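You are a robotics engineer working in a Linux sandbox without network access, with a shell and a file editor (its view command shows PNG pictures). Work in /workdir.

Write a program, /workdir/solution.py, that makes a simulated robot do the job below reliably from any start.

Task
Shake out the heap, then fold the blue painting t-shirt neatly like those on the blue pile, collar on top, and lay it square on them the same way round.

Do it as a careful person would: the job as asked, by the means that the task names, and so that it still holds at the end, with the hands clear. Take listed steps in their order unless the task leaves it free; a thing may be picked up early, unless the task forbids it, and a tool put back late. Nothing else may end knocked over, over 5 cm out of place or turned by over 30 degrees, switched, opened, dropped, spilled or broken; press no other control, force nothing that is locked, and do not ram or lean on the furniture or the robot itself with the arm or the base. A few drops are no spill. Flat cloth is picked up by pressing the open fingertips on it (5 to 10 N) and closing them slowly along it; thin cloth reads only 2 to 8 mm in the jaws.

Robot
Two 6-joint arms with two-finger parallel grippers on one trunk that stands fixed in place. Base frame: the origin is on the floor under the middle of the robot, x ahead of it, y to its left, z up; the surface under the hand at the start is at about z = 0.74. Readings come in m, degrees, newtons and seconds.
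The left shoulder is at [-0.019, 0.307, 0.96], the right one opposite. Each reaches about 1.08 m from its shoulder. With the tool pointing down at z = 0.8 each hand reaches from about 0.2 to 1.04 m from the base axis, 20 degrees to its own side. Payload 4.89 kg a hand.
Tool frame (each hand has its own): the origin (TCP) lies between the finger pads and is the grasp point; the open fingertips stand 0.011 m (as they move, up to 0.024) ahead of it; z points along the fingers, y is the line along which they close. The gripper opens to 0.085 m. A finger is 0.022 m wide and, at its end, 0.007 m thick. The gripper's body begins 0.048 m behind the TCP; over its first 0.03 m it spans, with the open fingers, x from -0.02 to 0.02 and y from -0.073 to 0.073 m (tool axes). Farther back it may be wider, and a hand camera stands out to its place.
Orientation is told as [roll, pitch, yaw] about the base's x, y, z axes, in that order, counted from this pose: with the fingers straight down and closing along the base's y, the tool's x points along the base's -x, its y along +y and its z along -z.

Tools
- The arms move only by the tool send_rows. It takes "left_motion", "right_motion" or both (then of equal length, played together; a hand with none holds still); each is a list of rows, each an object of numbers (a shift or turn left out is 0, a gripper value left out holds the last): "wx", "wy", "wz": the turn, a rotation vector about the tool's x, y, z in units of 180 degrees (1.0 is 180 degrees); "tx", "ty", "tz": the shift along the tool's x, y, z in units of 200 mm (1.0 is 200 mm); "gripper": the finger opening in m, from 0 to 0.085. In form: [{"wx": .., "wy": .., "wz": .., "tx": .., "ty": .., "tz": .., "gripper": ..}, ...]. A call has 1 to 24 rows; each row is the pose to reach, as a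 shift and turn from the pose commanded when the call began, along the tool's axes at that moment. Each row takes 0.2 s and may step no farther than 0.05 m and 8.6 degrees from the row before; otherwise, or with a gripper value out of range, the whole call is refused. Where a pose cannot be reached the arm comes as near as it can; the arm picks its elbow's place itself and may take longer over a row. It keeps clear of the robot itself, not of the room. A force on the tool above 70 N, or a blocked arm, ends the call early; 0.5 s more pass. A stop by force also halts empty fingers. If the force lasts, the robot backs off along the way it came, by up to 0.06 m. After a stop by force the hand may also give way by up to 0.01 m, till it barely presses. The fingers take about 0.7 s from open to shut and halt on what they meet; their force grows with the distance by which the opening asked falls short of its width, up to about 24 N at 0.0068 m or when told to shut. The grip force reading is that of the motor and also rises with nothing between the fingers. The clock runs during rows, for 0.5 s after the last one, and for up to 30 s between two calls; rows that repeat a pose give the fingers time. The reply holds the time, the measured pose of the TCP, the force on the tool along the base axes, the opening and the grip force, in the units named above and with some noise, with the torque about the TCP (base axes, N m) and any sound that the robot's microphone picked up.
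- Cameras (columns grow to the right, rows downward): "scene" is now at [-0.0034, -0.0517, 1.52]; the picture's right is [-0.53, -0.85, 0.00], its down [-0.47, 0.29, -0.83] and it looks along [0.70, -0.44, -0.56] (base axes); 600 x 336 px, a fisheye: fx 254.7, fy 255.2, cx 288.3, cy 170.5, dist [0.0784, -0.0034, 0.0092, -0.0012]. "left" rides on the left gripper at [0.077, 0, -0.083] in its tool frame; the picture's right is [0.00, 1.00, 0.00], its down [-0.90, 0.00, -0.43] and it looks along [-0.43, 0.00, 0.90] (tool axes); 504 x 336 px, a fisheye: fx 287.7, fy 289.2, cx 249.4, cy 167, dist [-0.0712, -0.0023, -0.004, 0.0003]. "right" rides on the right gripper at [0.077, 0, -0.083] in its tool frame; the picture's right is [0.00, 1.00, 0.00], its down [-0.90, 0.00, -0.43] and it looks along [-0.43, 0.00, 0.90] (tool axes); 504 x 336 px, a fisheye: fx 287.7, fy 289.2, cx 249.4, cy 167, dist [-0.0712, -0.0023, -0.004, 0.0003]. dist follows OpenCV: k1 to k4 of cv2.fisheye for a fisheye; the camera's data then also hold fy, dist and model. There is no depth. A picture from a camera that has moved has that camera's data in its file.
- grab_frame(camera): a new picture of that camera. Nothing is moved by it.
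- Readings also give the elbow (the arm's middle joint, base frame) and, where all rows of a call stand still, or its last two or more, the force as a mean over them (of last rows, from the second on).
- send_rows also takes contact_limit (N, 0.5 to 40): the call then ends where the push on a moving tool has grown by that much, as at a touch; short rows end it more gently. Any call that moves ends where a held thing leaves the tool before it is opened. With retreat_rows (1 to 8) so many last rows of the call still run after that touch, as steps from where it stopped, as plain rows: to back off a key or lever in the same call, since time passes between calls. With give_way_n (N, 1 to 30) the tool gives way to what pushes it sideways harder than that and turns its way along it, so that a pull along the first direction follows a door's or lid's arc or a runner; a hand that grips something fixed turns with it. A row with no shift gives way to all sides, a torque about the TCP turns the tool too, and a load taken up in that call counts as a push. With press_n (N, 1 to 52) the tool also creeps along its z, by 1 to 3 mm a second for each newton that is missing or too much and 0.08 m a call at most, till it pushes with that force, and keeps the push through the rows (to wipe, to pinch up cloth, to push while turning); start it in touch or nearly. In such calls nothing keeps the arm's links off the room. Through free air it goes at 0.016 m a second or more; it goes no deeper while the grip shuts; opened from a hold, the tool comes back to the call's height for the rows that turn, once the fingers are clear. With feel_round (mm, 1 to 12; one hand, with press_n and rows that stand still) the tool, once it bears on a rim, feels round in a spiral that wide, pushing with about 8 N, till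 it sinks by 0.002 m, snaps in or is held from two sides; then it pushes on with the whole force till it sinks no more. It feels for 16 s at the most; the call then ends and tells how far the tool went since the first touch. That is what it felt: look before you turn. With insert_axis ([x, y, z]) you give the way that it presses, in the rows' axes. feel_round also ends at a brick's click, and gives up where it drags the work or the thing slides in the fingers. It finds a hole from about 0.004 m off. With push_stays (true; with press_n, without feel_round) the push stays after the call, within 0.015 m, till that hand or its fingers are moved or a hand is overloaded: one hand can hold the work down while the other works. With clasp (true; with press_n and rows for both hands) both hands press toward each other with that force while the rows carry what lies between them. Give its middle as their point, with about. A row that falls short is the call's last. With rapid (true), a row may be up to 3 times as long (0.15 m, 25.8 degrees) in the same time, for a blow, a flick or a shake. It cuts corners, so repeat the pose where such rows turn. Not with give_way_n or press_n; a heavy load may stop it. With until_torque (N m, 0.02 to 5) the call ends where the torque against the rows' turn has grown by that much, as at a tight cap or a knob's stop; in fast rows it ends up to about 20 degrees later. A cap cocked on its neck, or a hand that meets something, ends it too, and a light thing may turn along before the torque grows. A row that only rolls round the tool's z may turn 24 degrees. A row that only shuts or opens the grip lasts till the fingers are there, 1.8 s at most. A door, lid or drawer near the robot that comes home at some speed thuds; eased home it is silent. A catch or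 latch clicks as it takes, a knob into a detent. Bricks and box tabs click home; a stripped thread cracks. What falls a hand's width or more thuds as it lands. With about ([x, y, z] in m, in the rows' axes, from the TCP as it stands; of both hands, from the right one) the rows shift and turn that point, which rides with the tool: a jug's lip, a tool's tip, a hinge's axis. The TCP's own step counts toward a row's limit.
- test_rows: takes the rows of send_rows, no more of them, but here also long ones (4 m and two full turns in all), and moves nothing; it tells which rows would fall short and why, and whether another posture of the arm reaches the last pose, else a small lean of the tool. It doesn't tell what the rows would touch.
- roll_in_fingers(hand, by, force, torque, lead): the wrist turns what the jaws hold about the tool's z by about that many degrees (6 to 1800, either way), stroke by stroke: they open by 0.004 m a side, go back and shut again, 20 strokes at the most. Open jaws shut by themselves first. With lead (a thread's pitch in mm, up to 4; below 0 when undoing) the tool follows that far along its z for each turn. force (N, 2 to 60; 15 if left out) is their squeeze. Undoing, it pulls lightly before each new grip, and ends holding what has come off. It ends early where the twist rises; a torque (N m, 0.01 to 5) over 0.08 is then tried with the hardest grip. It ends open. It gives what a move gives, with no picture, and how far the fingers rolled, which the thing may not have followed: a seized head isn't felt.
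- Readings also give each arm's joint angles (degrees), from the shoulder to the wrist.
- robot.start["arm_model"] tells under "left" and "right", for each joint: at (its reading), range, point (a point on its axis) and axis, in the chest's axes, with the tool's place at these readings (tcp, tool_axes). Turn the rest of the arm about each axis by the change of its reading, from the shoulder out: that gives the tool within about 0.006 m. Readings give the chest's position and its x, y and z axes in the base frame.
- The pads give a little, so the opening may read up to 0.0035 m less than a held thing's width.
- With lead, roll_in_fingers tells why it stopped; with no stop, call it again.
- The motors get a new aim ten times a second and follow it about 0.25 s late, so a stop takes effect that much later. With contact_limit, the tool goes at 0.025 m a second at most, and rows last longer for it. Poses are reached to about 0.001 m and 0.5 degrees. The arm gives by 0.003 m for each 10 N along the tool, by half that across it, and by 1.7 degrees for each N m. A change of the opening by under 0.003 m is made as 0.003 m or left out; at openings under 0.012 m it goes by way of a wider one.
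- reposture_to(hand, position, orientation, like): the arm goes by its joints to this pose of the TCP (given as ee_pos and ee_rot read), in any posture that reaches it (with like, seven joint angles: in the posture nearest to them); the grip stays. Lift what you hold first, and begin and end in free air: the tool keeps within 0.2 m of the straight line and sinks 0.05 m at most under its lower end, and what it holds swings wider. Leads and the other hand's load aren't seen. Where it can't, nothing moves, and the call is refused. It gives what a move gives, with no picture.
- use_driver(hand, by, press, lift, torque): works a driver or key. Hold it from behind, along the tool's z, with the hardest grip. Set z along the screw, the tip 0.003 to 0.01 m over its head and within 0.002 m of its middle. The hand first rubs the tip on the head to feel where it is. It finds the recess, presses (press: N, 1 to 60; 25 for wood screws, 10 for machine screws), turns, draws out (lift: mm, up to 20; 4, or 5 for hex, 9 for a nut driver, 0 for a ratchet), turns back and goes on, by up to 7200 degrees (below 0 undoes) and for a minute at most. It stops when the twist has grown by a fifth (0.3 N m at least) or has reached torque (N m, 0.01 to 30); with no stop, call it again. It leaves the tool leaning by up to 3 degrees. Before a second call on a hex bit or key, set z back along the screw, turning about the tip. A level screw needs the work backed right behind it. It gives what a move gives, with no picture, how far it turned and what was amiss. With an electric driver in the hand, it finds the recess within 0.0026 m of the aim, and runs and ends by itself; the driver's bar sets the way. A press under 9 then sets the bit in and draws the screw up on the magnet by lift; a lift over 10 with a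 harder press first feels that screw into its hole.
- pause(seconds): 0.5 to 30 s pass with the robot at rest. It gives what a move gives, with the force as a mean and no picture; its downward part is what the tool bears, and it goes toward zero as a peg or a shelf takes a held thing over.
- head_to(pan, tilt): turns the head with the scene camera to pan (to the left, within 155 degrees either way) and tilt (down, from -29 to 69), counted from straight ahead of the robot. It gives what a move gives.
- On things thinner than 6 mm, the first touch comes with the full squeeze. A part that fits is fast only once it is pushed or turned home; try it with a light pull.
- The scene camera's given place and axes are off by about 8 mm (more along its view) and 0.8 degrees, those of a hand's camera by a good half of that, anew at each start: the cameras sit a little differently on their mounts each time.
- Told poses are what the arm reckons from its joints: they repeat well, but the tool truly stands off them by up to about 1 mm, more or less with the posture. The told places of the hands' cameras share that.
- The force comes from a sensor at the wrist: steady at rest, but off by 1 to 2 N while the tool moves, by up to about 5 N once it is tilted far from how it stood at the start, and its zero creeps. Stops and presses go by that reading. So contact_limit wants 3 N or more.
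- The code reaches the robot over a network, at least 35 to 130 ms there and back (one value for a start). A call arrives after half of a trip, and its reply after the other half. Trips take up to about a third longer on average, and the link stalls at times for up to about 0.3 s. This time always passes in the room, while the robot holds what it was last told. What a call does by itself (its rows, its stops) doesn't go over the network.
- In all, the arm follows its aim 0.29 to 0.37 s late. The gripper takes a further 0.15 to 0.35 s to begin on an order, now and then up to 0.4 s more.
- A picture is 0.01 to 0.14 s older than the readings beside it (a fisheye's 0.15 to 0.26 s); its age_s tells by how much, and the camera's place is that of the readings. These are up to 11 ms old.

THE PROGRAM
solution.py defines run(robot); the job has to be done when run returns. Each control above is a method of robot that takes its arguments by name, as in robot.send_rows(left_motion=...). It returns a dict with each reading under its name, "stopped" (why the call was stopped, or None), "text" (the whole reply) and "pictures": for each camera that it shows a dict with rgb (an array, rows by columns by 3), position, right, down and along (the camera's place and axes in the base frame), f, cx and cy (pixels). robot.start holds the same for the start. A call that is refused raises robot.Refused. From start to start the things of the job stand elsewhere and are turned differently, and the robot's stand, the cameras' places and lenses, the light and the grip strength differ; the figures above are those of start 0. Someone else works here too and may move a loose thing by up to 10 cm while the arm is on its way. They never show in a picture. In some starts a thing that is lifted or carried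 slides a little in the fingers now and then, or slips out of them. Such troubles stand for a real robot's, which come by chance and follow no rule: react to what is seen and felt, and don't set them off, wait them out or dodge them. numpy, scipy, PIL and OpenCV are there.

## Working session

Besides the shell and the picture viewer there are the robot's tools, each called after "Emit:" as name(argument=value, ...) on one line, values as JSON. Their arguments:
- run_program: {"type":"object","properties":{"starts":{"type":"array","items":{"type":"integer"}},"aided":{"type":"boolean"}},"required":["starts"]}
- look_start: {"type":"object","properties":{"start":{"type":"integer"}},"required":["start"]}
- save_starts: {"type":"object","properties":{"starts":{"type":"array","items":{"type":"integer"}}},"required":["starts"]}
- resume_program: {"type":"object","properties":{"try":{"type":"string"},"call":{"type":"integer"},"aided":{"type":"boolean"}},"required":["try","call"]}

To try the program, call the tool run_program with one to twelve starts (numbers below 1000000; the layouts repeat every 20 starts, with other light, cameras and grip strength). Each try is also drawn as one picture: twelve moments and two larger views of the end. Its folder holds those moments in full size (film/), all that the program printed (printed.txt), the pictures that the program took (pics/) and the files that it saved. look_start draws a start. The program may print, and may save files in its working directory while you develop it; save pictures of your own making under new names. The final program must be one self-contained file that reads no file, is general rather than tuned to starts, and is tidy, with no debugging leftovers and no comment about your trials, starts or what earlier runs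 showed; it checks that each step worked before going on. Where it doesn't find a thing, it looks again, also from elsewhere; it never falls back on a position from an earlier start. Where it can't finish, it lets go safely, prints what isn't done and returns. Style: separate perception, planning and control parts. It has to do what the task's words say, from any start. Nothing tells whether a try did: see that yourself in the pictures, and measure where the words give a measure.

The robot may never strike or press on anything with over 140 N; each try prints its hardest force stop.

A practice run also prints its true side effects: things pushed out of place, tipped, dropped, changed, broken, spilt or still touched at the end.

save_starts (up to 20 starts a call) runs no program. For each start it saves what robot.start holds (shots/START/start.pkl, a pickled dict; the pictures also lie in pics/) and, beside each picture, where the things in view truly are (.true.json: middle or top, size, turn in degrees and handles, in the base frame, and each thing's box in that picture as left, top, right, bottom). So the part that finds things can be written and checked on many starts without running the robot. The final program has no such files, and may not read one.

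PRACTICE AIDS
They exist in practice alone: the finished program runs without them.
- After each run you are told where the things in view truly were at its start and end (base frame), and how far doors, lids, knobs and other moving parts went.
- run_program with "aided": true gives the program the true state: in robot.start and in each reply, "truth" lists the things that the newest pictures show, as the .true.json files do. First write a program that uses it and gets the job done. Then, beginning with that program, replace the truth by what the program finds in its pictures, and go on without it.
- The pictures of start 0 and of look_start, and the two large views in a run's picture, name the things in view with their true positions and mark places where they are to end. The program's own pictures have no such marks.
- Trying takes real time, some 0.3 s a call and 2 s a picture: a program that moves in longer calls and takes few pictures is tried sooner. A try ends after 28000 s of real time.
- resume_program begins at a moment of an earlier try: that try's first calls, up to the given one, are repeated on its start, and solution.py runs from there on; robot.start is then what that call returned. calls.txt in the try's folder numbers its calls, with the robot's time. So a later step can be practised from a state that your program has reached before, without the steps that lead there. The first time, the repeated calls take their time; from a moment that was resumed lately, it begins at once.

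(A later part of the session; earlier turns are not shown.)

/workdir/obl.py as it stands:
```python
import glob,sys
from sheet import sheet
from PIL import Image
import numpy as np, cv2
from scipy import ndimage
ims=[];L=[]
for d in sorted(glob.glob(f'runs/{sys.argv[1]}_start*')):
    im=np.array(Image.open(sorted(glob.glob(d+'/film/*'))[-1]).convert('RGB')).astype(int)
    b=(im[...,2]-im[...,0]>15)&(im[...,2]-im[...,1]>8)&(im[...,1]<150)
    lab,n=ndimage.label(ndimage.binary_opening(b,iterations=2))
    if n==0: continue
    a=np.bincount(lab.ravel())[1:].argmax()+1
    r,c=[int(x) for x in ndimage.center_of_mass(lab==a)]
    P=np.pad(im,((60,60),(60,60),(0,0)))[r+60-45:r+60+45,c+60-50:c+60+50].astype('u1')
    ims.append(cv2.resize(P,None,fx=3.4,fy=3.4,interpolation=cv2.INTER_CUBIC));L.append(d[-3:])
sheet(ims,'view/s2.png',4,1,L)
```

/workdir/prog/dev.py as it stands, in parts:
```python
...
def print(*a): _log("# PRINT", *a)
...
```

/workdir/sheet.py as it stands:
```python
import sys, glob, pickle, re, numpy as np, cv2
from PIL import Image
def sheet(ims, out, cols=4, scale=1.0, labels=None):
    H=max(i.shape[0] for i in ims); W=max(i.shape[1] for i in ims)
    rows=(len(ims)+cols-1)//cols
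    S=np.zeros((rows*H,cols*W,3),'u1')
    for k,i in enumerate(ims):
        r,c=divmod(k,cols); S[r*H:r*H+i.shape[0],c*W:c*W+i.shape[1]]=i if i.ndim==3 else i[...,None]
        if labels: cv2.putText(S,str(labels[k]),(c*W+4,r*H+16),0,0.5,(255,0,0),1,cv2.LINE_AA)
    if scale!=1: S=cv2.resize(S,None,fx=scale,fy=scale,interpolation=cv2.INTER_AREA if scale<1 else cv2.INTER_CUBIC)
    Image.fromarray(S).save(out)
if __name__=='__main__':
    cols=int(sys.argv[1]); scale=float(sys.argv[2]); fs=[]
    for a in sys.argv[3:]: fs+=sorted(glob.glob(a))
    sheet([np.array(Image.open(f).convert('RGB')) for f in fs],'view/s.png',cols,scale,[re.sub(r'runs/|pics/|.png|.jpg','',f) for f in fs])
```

View /workdir/view/s.png

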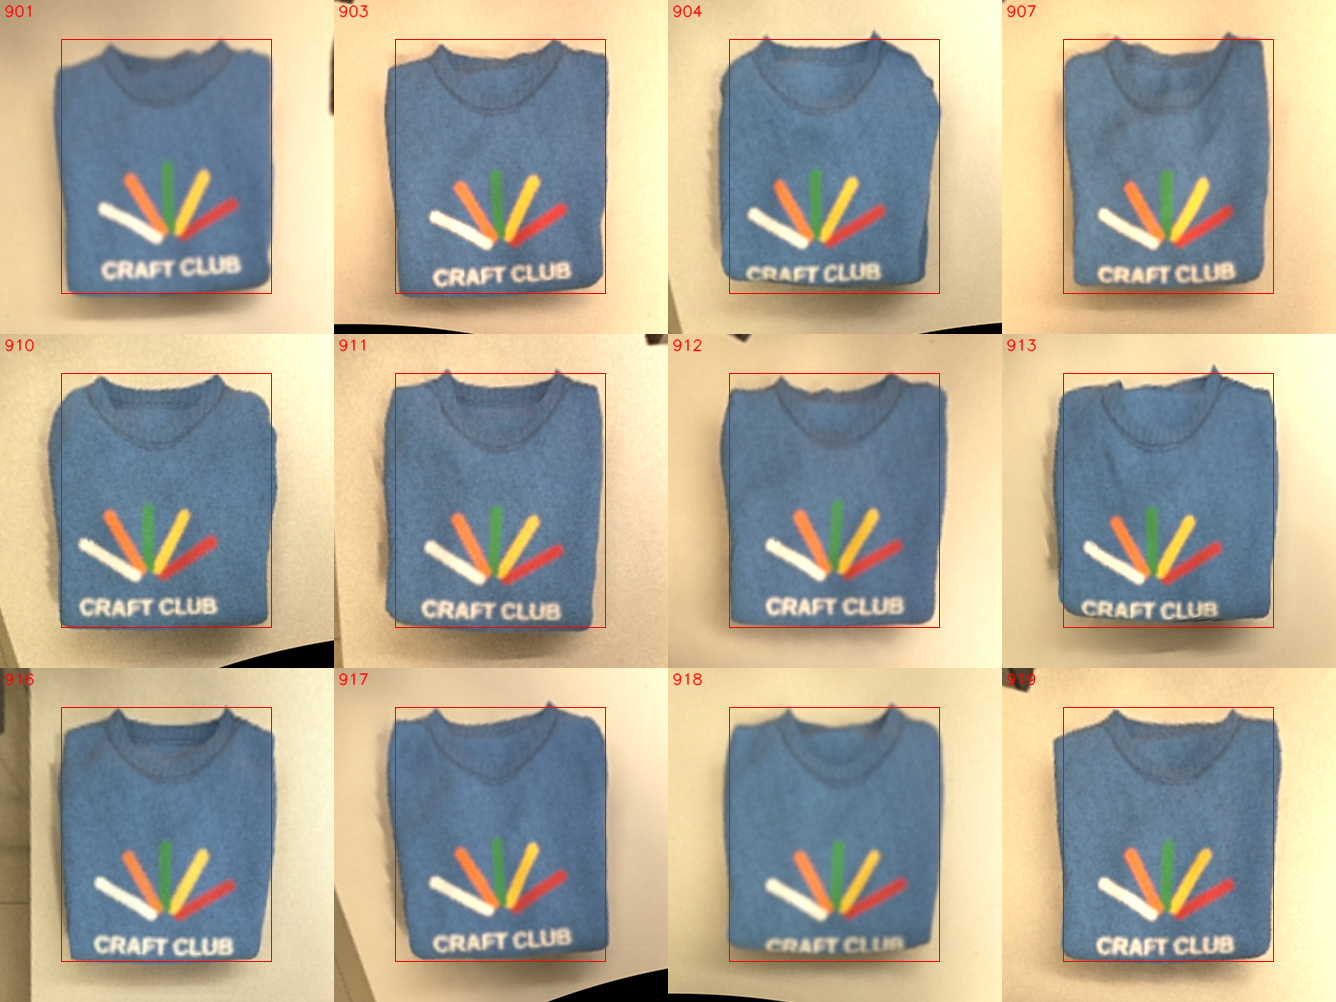

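View /workdir/view/s2.png

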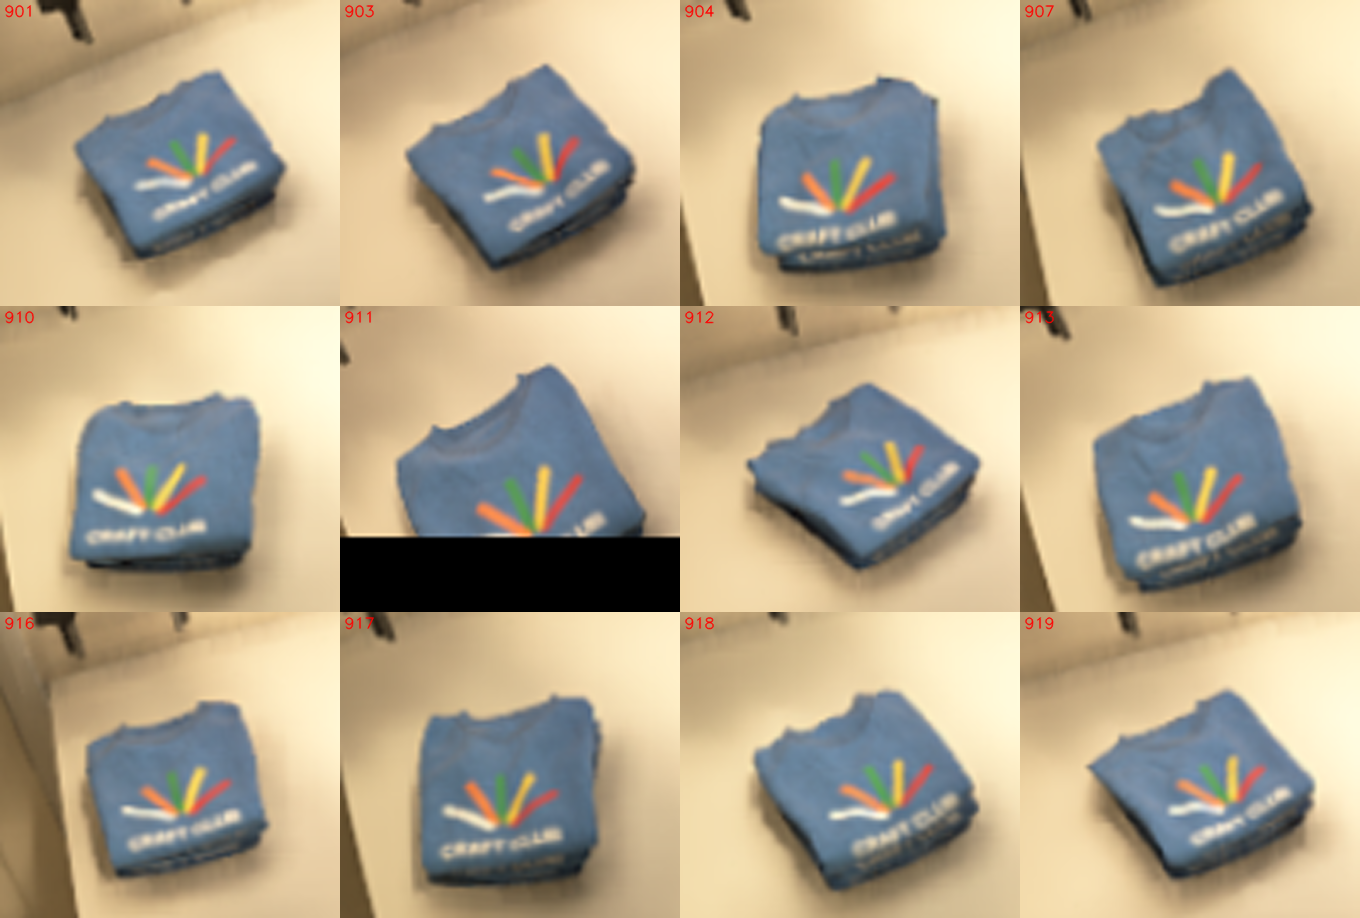

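```bash
cd /workdir && python sheet.py 6 0.5 'runs/031_start910/pics/0[2-9]*_right.png' 'runs/031_start910/pics/1*_right.png' 'runs/031_start916/pics/1[4-9]*_right.png'; python - <<'EOF'
for s in (910,916):
    L=[l.split() for l in open(f'runs/031_start{s}/calls.txt') if l[0].isdigit()]
    out=[];t0=0;seg=[]
    for l in L:
        t=float(l[1])
        if l[3]=='grab_frame': out.append(f"  {len(seg):2d} calls before look at {t:.0f}s: "+' '.join(seg)); seg=[]
        else: seg.append(f'{t-t0:.1f}')
        t0=t
    print(s); print('\n'.join(out[7:]))
EOF
```

```text
910
   1 calls before look at 24s: 2.1
  22 calls before look at 71s: 2.8 1.5 6.2 3.5 1.6 1.6 1.5 1.6 1.5 1.6 1.5 1.6 1.5 1.6 1.6 1.5 1.6 2.8 3.7 1.6 1.1 2.7
   1 calls before look at 72s: 1.4
  13 calls before look at 107s: 3.0 1.3 6.2 4.4 1.5 1.6 1.5 1.6 2.7 5.8 1.5 1.2 2.7
   5 calls before look at 120s: 3.0 1.4 4.9 1.2 2.7
  13 calls before look at 142s: 2.5 1.4 1.9 2.0 1.5 1.2 1.3 1.4 1.9 2.0 1.3 1.2 2.1
  12 calls before look at 166s: 2.3 1.4 6.1 1.4 1.5 1.2 1.7 1.4 1.7 2.0 1.2 2.1
   7 calls before look at 178s: 2.0 1.4 1.9 1.5 1.8 1.1 2.2
   7 calls before look at 198s: 2.7 1.3 6.2 3.7 2.2 1.2 2.6
   7 calls before look at 215s: 2.9 1.3 2.0 3.9 2.4 1.2 2.7
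   6 calls before look at 230s: 2.7 1.4 5.6 1.1 1.2 3.0
   1 calls before look at 232s: 2.1
  10 calls before look at 257s: 2.6 1.3 2.4 4.0 1.9 3.6 4.0 1.5 1.1 2.4
   8 calls before look at 277s: 2.7 1.4 3.5 5.6 1.5 1.6 1.1 2.4
   6 calls before look at 302s: 5.7 5.6 5.5 5.6 0.9 1.6
916
   1 calls before look at 27s: 2.1
   1 calls before look at 29s: 2.2
  20 calls before look at 75s: 3.7 2.5 6.2 3.6 1.5 1.6 1.6 1.6 1.8 1.6 1.6 1.6 1.6 1.6 1.5 2.8 4.0 1.5 1.4 2.6
   1 calls before look at 77s: 1.5
  13 calls before look at 108s: 3.4 1.4 2.0 4.2 1.6 1.6 1.5 1.6 2.8 5.4 1.6 1.2 2.6
   6 calls before look at 124s: 3.7 1.4 5.8 1.1 1.4 2.9
  13 calls before look at 147s: 2.6 1.4 2.2 2.0 1.4 1.2 1.5 1.4 2.0 1.9 1.6 1.2 2.2
  13 calls before look at 174s: 1.7 1.4 6.2 1.3 1.6 1.2 1.6 1.4 2.0 2.3 2.5 1.2 2.2
   7 calls before look at 194s: 2.6 1.4 6.2 3.8 2.7 1.2 2.7
   7 calls before look at 213s: 3.6 1.6 1.9 4.0 3.9 1.2 2.7
   6 calls before look at 229s: 2.8 1.4 5.6 1.3 1.2 3.0
   1 calls before look at 231s: 2.2
   6 calls before look at 244s: 2.7 1.4 2.2 2.5 1.2 2.8
  10 calls before look at 274s: 2.6 1.4 6.1 4.0 2.0 3.0 4.0 3.1 1.2 2.2
   8 calls before look at 294s: 2.4 1.6 3.6 5.6 1.7 1.4 1.1 2.3
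   6 calls before look at 319s: 5.7 5.6 5.6 5.6 1.0 1.8
```

View /workdir/view/s.png

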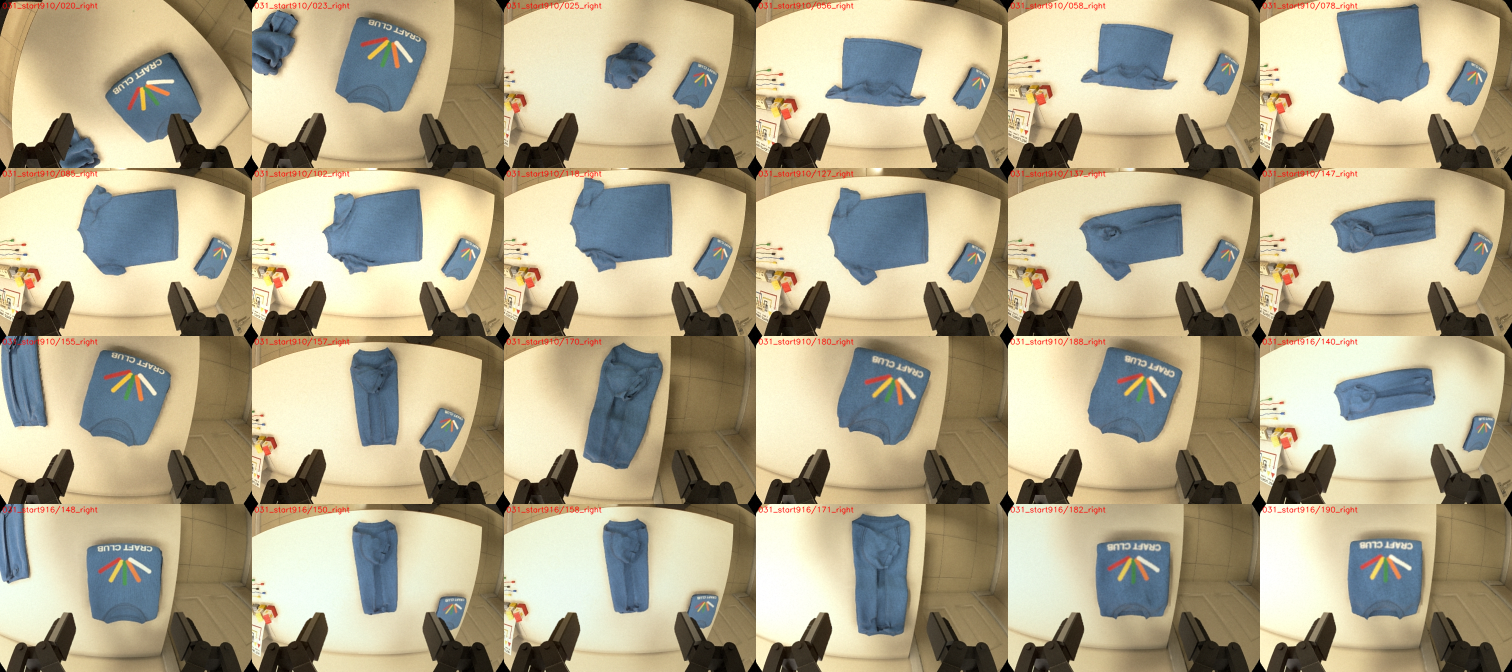

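Emit:
run_program(starts=[920,922,925,926,928,929,934,935])

```text
start 920: the program ran to its end; ended at 291 s after 145 calls; force stops 0; side effects: none; picture: runs/032_start920/film.png
truly, at the start (base frame, m): blue painting t-shirt middle [0.592, -0.39, 0.772], its own corners (two of the hem, then the upper outer ends) [[0.671, -0.384, 0.741], [0.599, -0.393, 0.741], [0.543, -0.291, 0.741], [0.647, -0.466, 0.741]], the middle of its top edge [0.508, -0.366, 0.745], 20% lying open; folded blue t-shirt middle [0.705, -0.018, 0.771], turned -97.0 degrees; folded blue t-shirt middle [0.715, -0.022, 0.75], turned -99.0 degrees
truly, at the end (base frame, m): blue painting t-shirt middle [0.695, -0.016, 0.793], its own corners (two of the hem, then the upper outer ends) [[0.781, -0.023, 0.792], [0.781, -0.048, 0.791], [0.726, 0.016, 0.79], [0.712, -0.047, 0.795]], the middle of its top edge [0.806, -0.023, 0.783], 27% lying open; folded blue t-shirt middle [0.705, -0.018, 0.771], turned -97.0 degrees; folded blue t-shirt middle [0.715, -0.022, 0.75], turned -99.0 degrees
truly, parts that move: door lever turns from 0 (shut) to 40 (open) degrees: -0 at the start, -0 to -0 on the way, -0 at the end; light switch rocker turns from -7 (shut) to 7 (open) degrees: 7 at the start, 7 to 7 on the way, 7 at the end

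start 922: the program ran to its end; ended at 291 s after 149 calls; force stops 0; side effects: none; picture: runs/032_start922/film.png
truly, at the start (base frame, m): blue painting t-shirt middle [0.592, -0.39, 0.772], its own corners (two of the hem, then the upper outer ends) [[0.671, -0.384, 0.741], [0.599, -0.393, 0.741], [0.543, -0.291, 0.741], [0.647, -0.466, 0.741]], the middle of its top edge [0.508, -0.366, 0.745], 20% lying open; folded blue t-shirt middle [0.788, -0.062, 0.771], turned -79.0 degrees; folded blue t-shirt middle [0.799, -0.05, 0.75], turned -82.0 degrees
truly, at the end (base frame, m): blue painting t-shirt middle [0.779, -0.066, 0.793], its own corners (two of the hem, then the upper outer ends) [[0.87, -0.04, 0.792], [0.874, -0.083, 0.794], [0.766, -0.049, 0.794], [0.785, -0.063, 0.797]], the middle of its top edge [0.885, -0.042, 0.785], 27% lying open; folded blue t-shirt middle [0.788, -0.062, 0.771], turned -79.0 degrees; folded blue t-shirt middle [0.799, -0.05, 0.75], turned -82.0 degrees
truly, parts that move: door lever turns from 0 (shut) to 40 (open) degrees: -0 at the start, -0 to -0 on the way, -0 at the end

start 925: the program ran to its end; ended at 294 s after 145 calls; force stops 0; side effects: none; picture: runs/032_start925/film.png
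truly, at the start (base frame, m): blue painting t-shirt middle [0.592, -0.39, 0.772], its own corners (two of the hem, then the upper outer ends) [[0.671, -0.384, 0.741], [0.599, -0.393, 0.741], [0.543, -0.291, 0.741], [0.647, -0.466, 0.741]], the middle of its top edge [0.508, -0.366, 0.745], 20% lying open; folded blue t-shirt middle [0.75, -0.061, 0.771], turned -84.0 degrees; folded blue t-shirt middle [0.762, -0.053, 0.75], turned -87.0 degrees
truly, at the end (base frame, m): blue painting t-shirt middle [0.739, -0.059, 0.793], its own corners (two of the hem, then the upper outer ends) [[0.823, -0.03, 0.792], [0.827, -0.074, 0.793], [0.749, -0.032, 0.796], [0.768, -0.089, 0.8]], the middle of its top edge [0.851, -0.054, 0.783], 27% lying open; folded blue t-shirt middle [0.75, -0.061, 0.771], turned -84.0 degrees; folded blue t-shirt middle [0.762, -0.053, 0.75], turned -87.0 degrees
truly, parts that move: light switch rocker turns from -7 (shut) to 7 (open) degrees: 7 at the start, 7 to 7 on the way, 7 at the end; door lever turns from 0 (shut) to 40 (open) degrees: -0 at the start, -0 to -0 on the way, -0 at the end

start 926: the program ran to its end; ended at 304 s after 155 calls; force stops 0; side effects: none; picture: runs/032_start926/film.png
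truly, at the start (base frame, m): blue painting t-shirt middle [0.592, -0.39, 0.772], its own corners (two of the hem, then the upper outer ends) [[0.671, -0.384, 0.741], [0.599, -0.393, 0.741], [0.543, -0.291, 0.741], [0.647, -0.466, 0.741]], the middle of its top edge [0.508, -0.366, 0.745], 20% lying open; folded blue t-shirt middle [0.794, -0.119, 0.771], turned -87.0 degrees; folded blue t-shirt middle [0.806, -0.114, 0.75], turned -89.0 degrees
truly, at the end (base frame, m): blue painting t-shirt middle [0.79, -0.122, 0.793], its own corners (two of the hem, then the upper outer ends) [[0.88, -0.109, 0.793], [0.879, -0.147, 0.791], [0.817, -0.092, 0.796], [0.803, -0.114, 0.799]], the middle of its top edge [0.896, -0.11, 0.784], 27% lying open; folded blue t-shirt middle [0.794, -0.119, 0.771], turned -87.0 degrees; folded blue t-shirt middle [0.805, -0.114, 0.75], turned -89.0 degrees; light switch rocker middle [1.084, -0.05, 1.193], turned to 7.0 degrees (shut -7.0, open 7.0)
truly, parts that move: light switch rocker turns from -7 (shut) to 7 (open) degrees: 7 at the start, 7 to 7 on the way, 7 at the end; door lever turns from 0 (shut) to 40 (open) degrees: -0 at the start, -0 to -0 on the way, -0 at the end

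start 928: the program ran to its end; ended at 281 s after 141 calls; force stops 0; side effects: none; picture: runs/032_start928/film.png
truly, at the start (base frame, m): blue painting t-shirt middle [0.592, -0.39, 0.772], its own corners (two of the hem, then the upper outer ends) [[0.671, -0.384, 0.741], [0.599, -0.393, 0.741], [0.543, -0.291, 0.741], [0.647, -0.466, 0.741]], the middle of its top edge [0.508, -0.366, 0.745], 20% lying open; folded blue t-shirt middle [0.773, -0.039, 0.771], turned -70.0 degrees; folded blue t-shirt middle [0.782, -0.03, 0.75], turned -72.0 degrees
truly, at the end (base frame, m): blue painting t-shirt middle [0.763, -0.041, 0.793], its own corners (two of the hem, then the upper outer ends) [[0.84, 0.013, 0.792], [0.853, -0.036, 0.791], [0.766, -0.018, 0.793], [0.815, -0.079, 0.797]], the middle of its top edge [0.867, 0.004, 0.783], 29% lying open; folded blue t-shirt middle [0.773, -0.039, 0.771], turned -70.0 degrees; folded blue t-shirt middle [0.782, -0.03, 0.75], turned -72.0 degrees
truly, parts that move: light switch rocker turns from -7 (shut) to 7 (open) degrees: 7 at the start, 7 to 7 on the way, 7 at the end; door lever turns from 0 (shut) to 40 (open) degrees: -0 at the start, -0 to -0 on the way, -0 at the end

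start 929: the program ran to its end; ended at 270 s after 135 calls; force stops 0; side effects: none; picture: runs/032_start929/film.png
truly, at the start (base frame, m): blue painting t-shirt middle [0.598, -0.37, 0.772], its own corners (two of the hem, then the upper outer ends) [[0.519, -0.376, 0.741], [0.591, -0.367, 0.741], [0.647, -0.469, 0.741], [0.543, -0.294, 0.741]], the middle of its top edge [0.682, -0.394, 0.745], 20% lying open; folded blue t-shirt middle [0.658, -0.066, 0.771], turned -79.0 degrees; folded blue t-shirt middle [0.669, -0.054, 0.75], turned -82.0 degrees
truly, at the end (base frame, m): blue painting t-shirt middle [0.648, -0.062, 0.792], its own corners (two of the hem, then the upper outer ends) [[0.721, -0.026, 0.794], [0.727, -0.055, 0.791], [0.659, -0.035, 0.793], [0.706, -0.077, 0.796]], the middle of its top edge [0.764, -0.043, 0.783], 29% lying open; folded blue t-shirt middle [0.659, -0.066, 0.771], turned -79.0 degrees; folded blue t-shirt middle [0.669, -0.054, 0.75], turned -82.0 degrees

start 934: the program ran to its end; ended at 291 s after 153 calls; force stops 0; side effects: none; picture: runs/032_start934/film.png
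truly, at the start (base frame, m): blue painting t-shirt middle [0.592, -0.39, 0.772], its own corners (two of the hem, then the upper outer ends) [[0.671, -0.384, 0.741], [0.599, -0.393, 0.741], [0.543, -0.291, 0.741], [0.647, -0.466, 0.741]], the middle of its top edge [0.508, -0.366, 0.745], 20% lying open; folded blue t-shirt middle [0.673, -0.077, 0.771], turned -88.0 degrees; folded blue t-shirt middle [0.683, -0.073, 0.75], turned -91.0 degrees
truly, at the end (base frame, m): blue painting t-shirt middle [0.66, -0.074, 0.793], its own corners (two of the hem, then the upper outer ends) [[0.74, -0.05, 0.795], [0.744, -0.111, 0.795], [0.681, -0.05, 0.794], [0.691, -0.094, 0.798]], the middle of its top edge [0.773, -0.071, 0.783], 29% lying open; folded blue t-shirt middle [0.673, -0.077, 0.771], turned -88.0 degrees; folded blue t-shirt middle [0.683, -0.073, 0.75], turned -91.0 degrees

start 935: the program ran to its end; ended at 285 s after 145 calls; force stops 0; side effects: none; picture: runs/032_start935/film.png
truly, at the start (base frame, m): blue painting t-shirt middle [0.592, -0.39, 0.772], its own corners (two of the hem, then the upper outer ends) [[0.671, -0.384, 0.741], [0.599, -0.393, 0.741], [0.543, -0.291, 0.741], [0.647, -0.466, 0.741]], the middle of its top edge [0.508, -0.366, 0.745], 20% lying open; folded blue t-shirt middle [0.656, -0.06, 0.771], turned -74.0 degrees; folded blue t-shirt middle [0.665, -0.048, 0.75], turned -76.0 degrees
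truly, at the end (base frame, m): blue painting t-shirt middle [0.643, -0.059, 0.793], its own corners (two of the hem, then the upper outer ends) [[0.724, -0.017, 0.795], [0.7, -0.082, 0.794], [0.649, -0.02, 0.797], [0.681, -0.088, 0.803]], the middle of its top edge [0.752, -0.031, 0.783], 28% lying open; folded blue t-shirt middle [0.656, -0.06, 0.771], turned -74.0 degrees; folded blue t-shirt middle [0.665, -0.048, 0.75], turned -76.0 degrees
```

```bash
cd /workdir && python fin.py 032 && python obl.py 032; cat runs/032_start*/printed.txt; cmp solution.py runs/032_start920/solution.py && cmp solution.py runs/031_start901/solution.py && echo "same file as tried"; grep -nE 'open\(|pickle|truth|note\(|imwrite|\.save\(|print\(' solution.py
```

```text
920 pile 0.186 x 0.228 package 0.184 x 0.222 edges vs pile L +0.003 R +0.001 far -0.003 near -0.003 sticks out 0.005 print off +0.008 +0.004 turn +2 fill 0.95
922 pile 0.186 x 0.228 package 0.180 x 0.216 edges vs pile L -0.003 R +0.000 far -0.006 near -0.006 sticks out 0.003 print off +0.002 +0.006 turn +0 fill 0.96
925 pile 0.186 x 0.230 package 0.180 x 0.224 edges vs pile L +0.001 R -0.003 far -0.003 near -0.003 sticks out 0.005 print off +0.004 +0.008 turn -2 fill 0.96
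926 pile 0.186 x 0.228 package 0.182 x 0.224 edges vs pile L -0.003 R +0.006 far +0.001 near -0.006 sticks out 0.006 print off +0.007 +0.008 turn +2 fill 0.93
928 pile 0.190 x 0.228 package 0.186 x 0.226 edges vs pile L +0.005 R +0.003 far +0.001 near -0.004 sticks out 0.006 print off +0.010 +0.005 turn +2 fill 0.96
929 pile 0.188 x 0.228 package 0.194 x 0.230 edges vs pile L +0.015 R -0.002 far +0.004 near -0.004 sticks out 0.005 print off +0.003 +0.002 turn +2 fill 0.94
934 pile 0.186 x 0.228 package 0.192 x 0.228 edges vs pile L +0.008 R +0.002 far -0.000 near -0.000 sticks out 0.004 print off +0.008 +0.004 turn +0 fill 0.94
935 pile 0.186 x 0.228 package 0.186 x 0.222 edges vs pile L +0.004 R -0.004 far -0.003 near -0.002 sticks out 0.001 print off +0.004 +0.005 turn +0 fill 0.94
same file as tried
1192:                print("Trying again:", setback)
1294:        print("Starting over:", reason)
1434:        print("Not done:", trouble)
```

View /workdir/view/s.png

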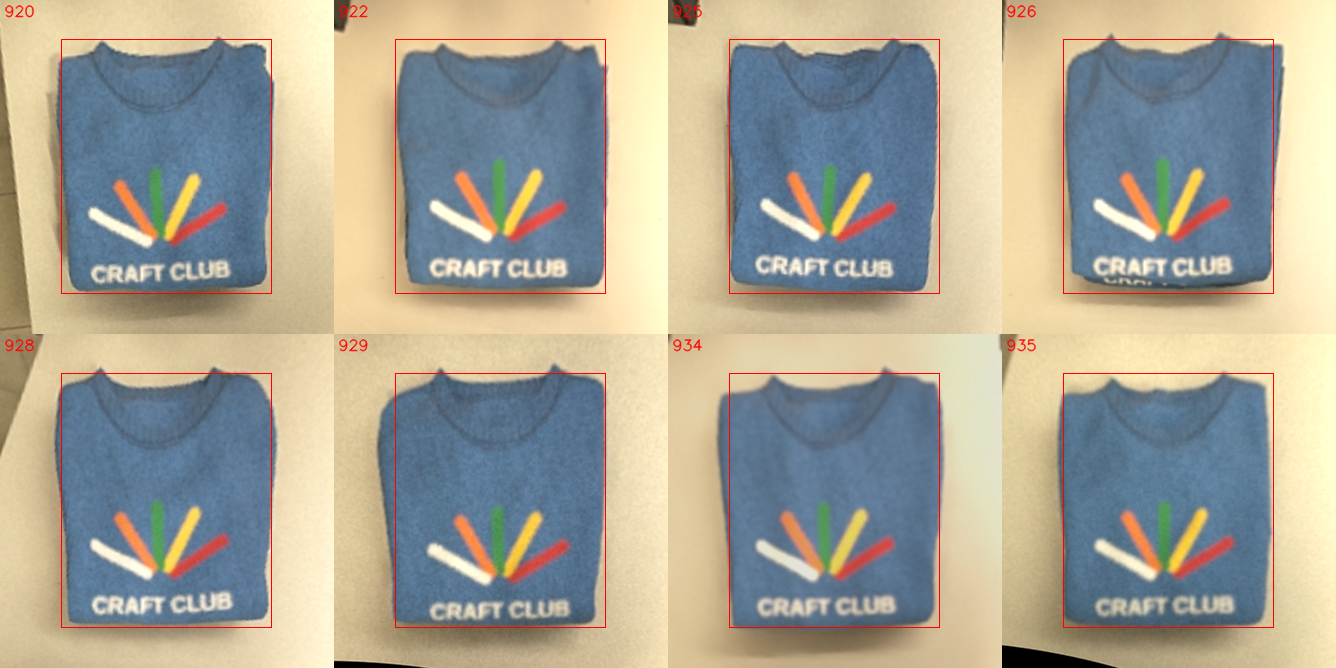

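View /workdir/runs/032_start935/film.png

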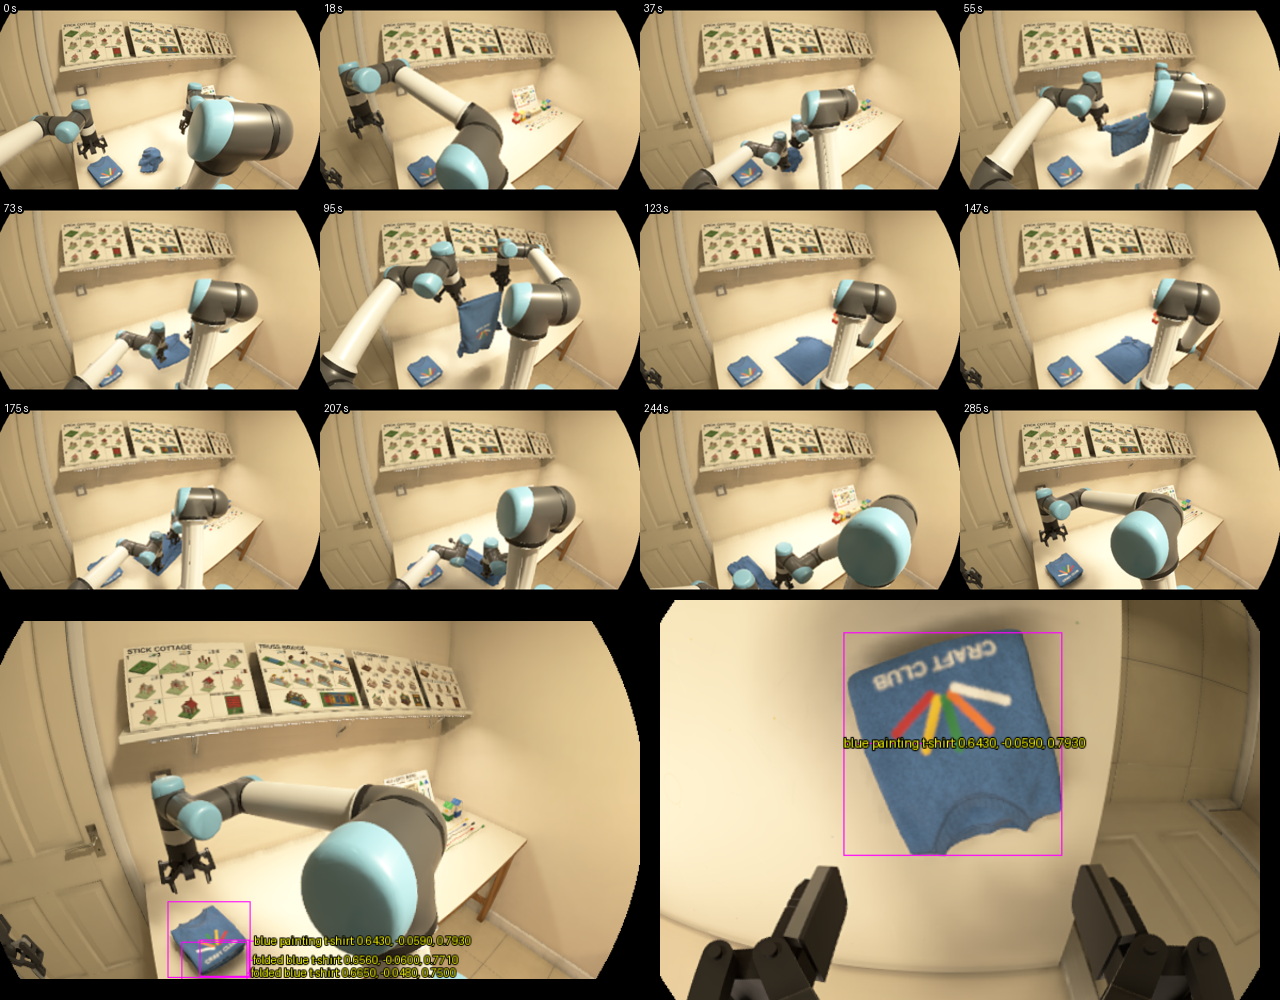

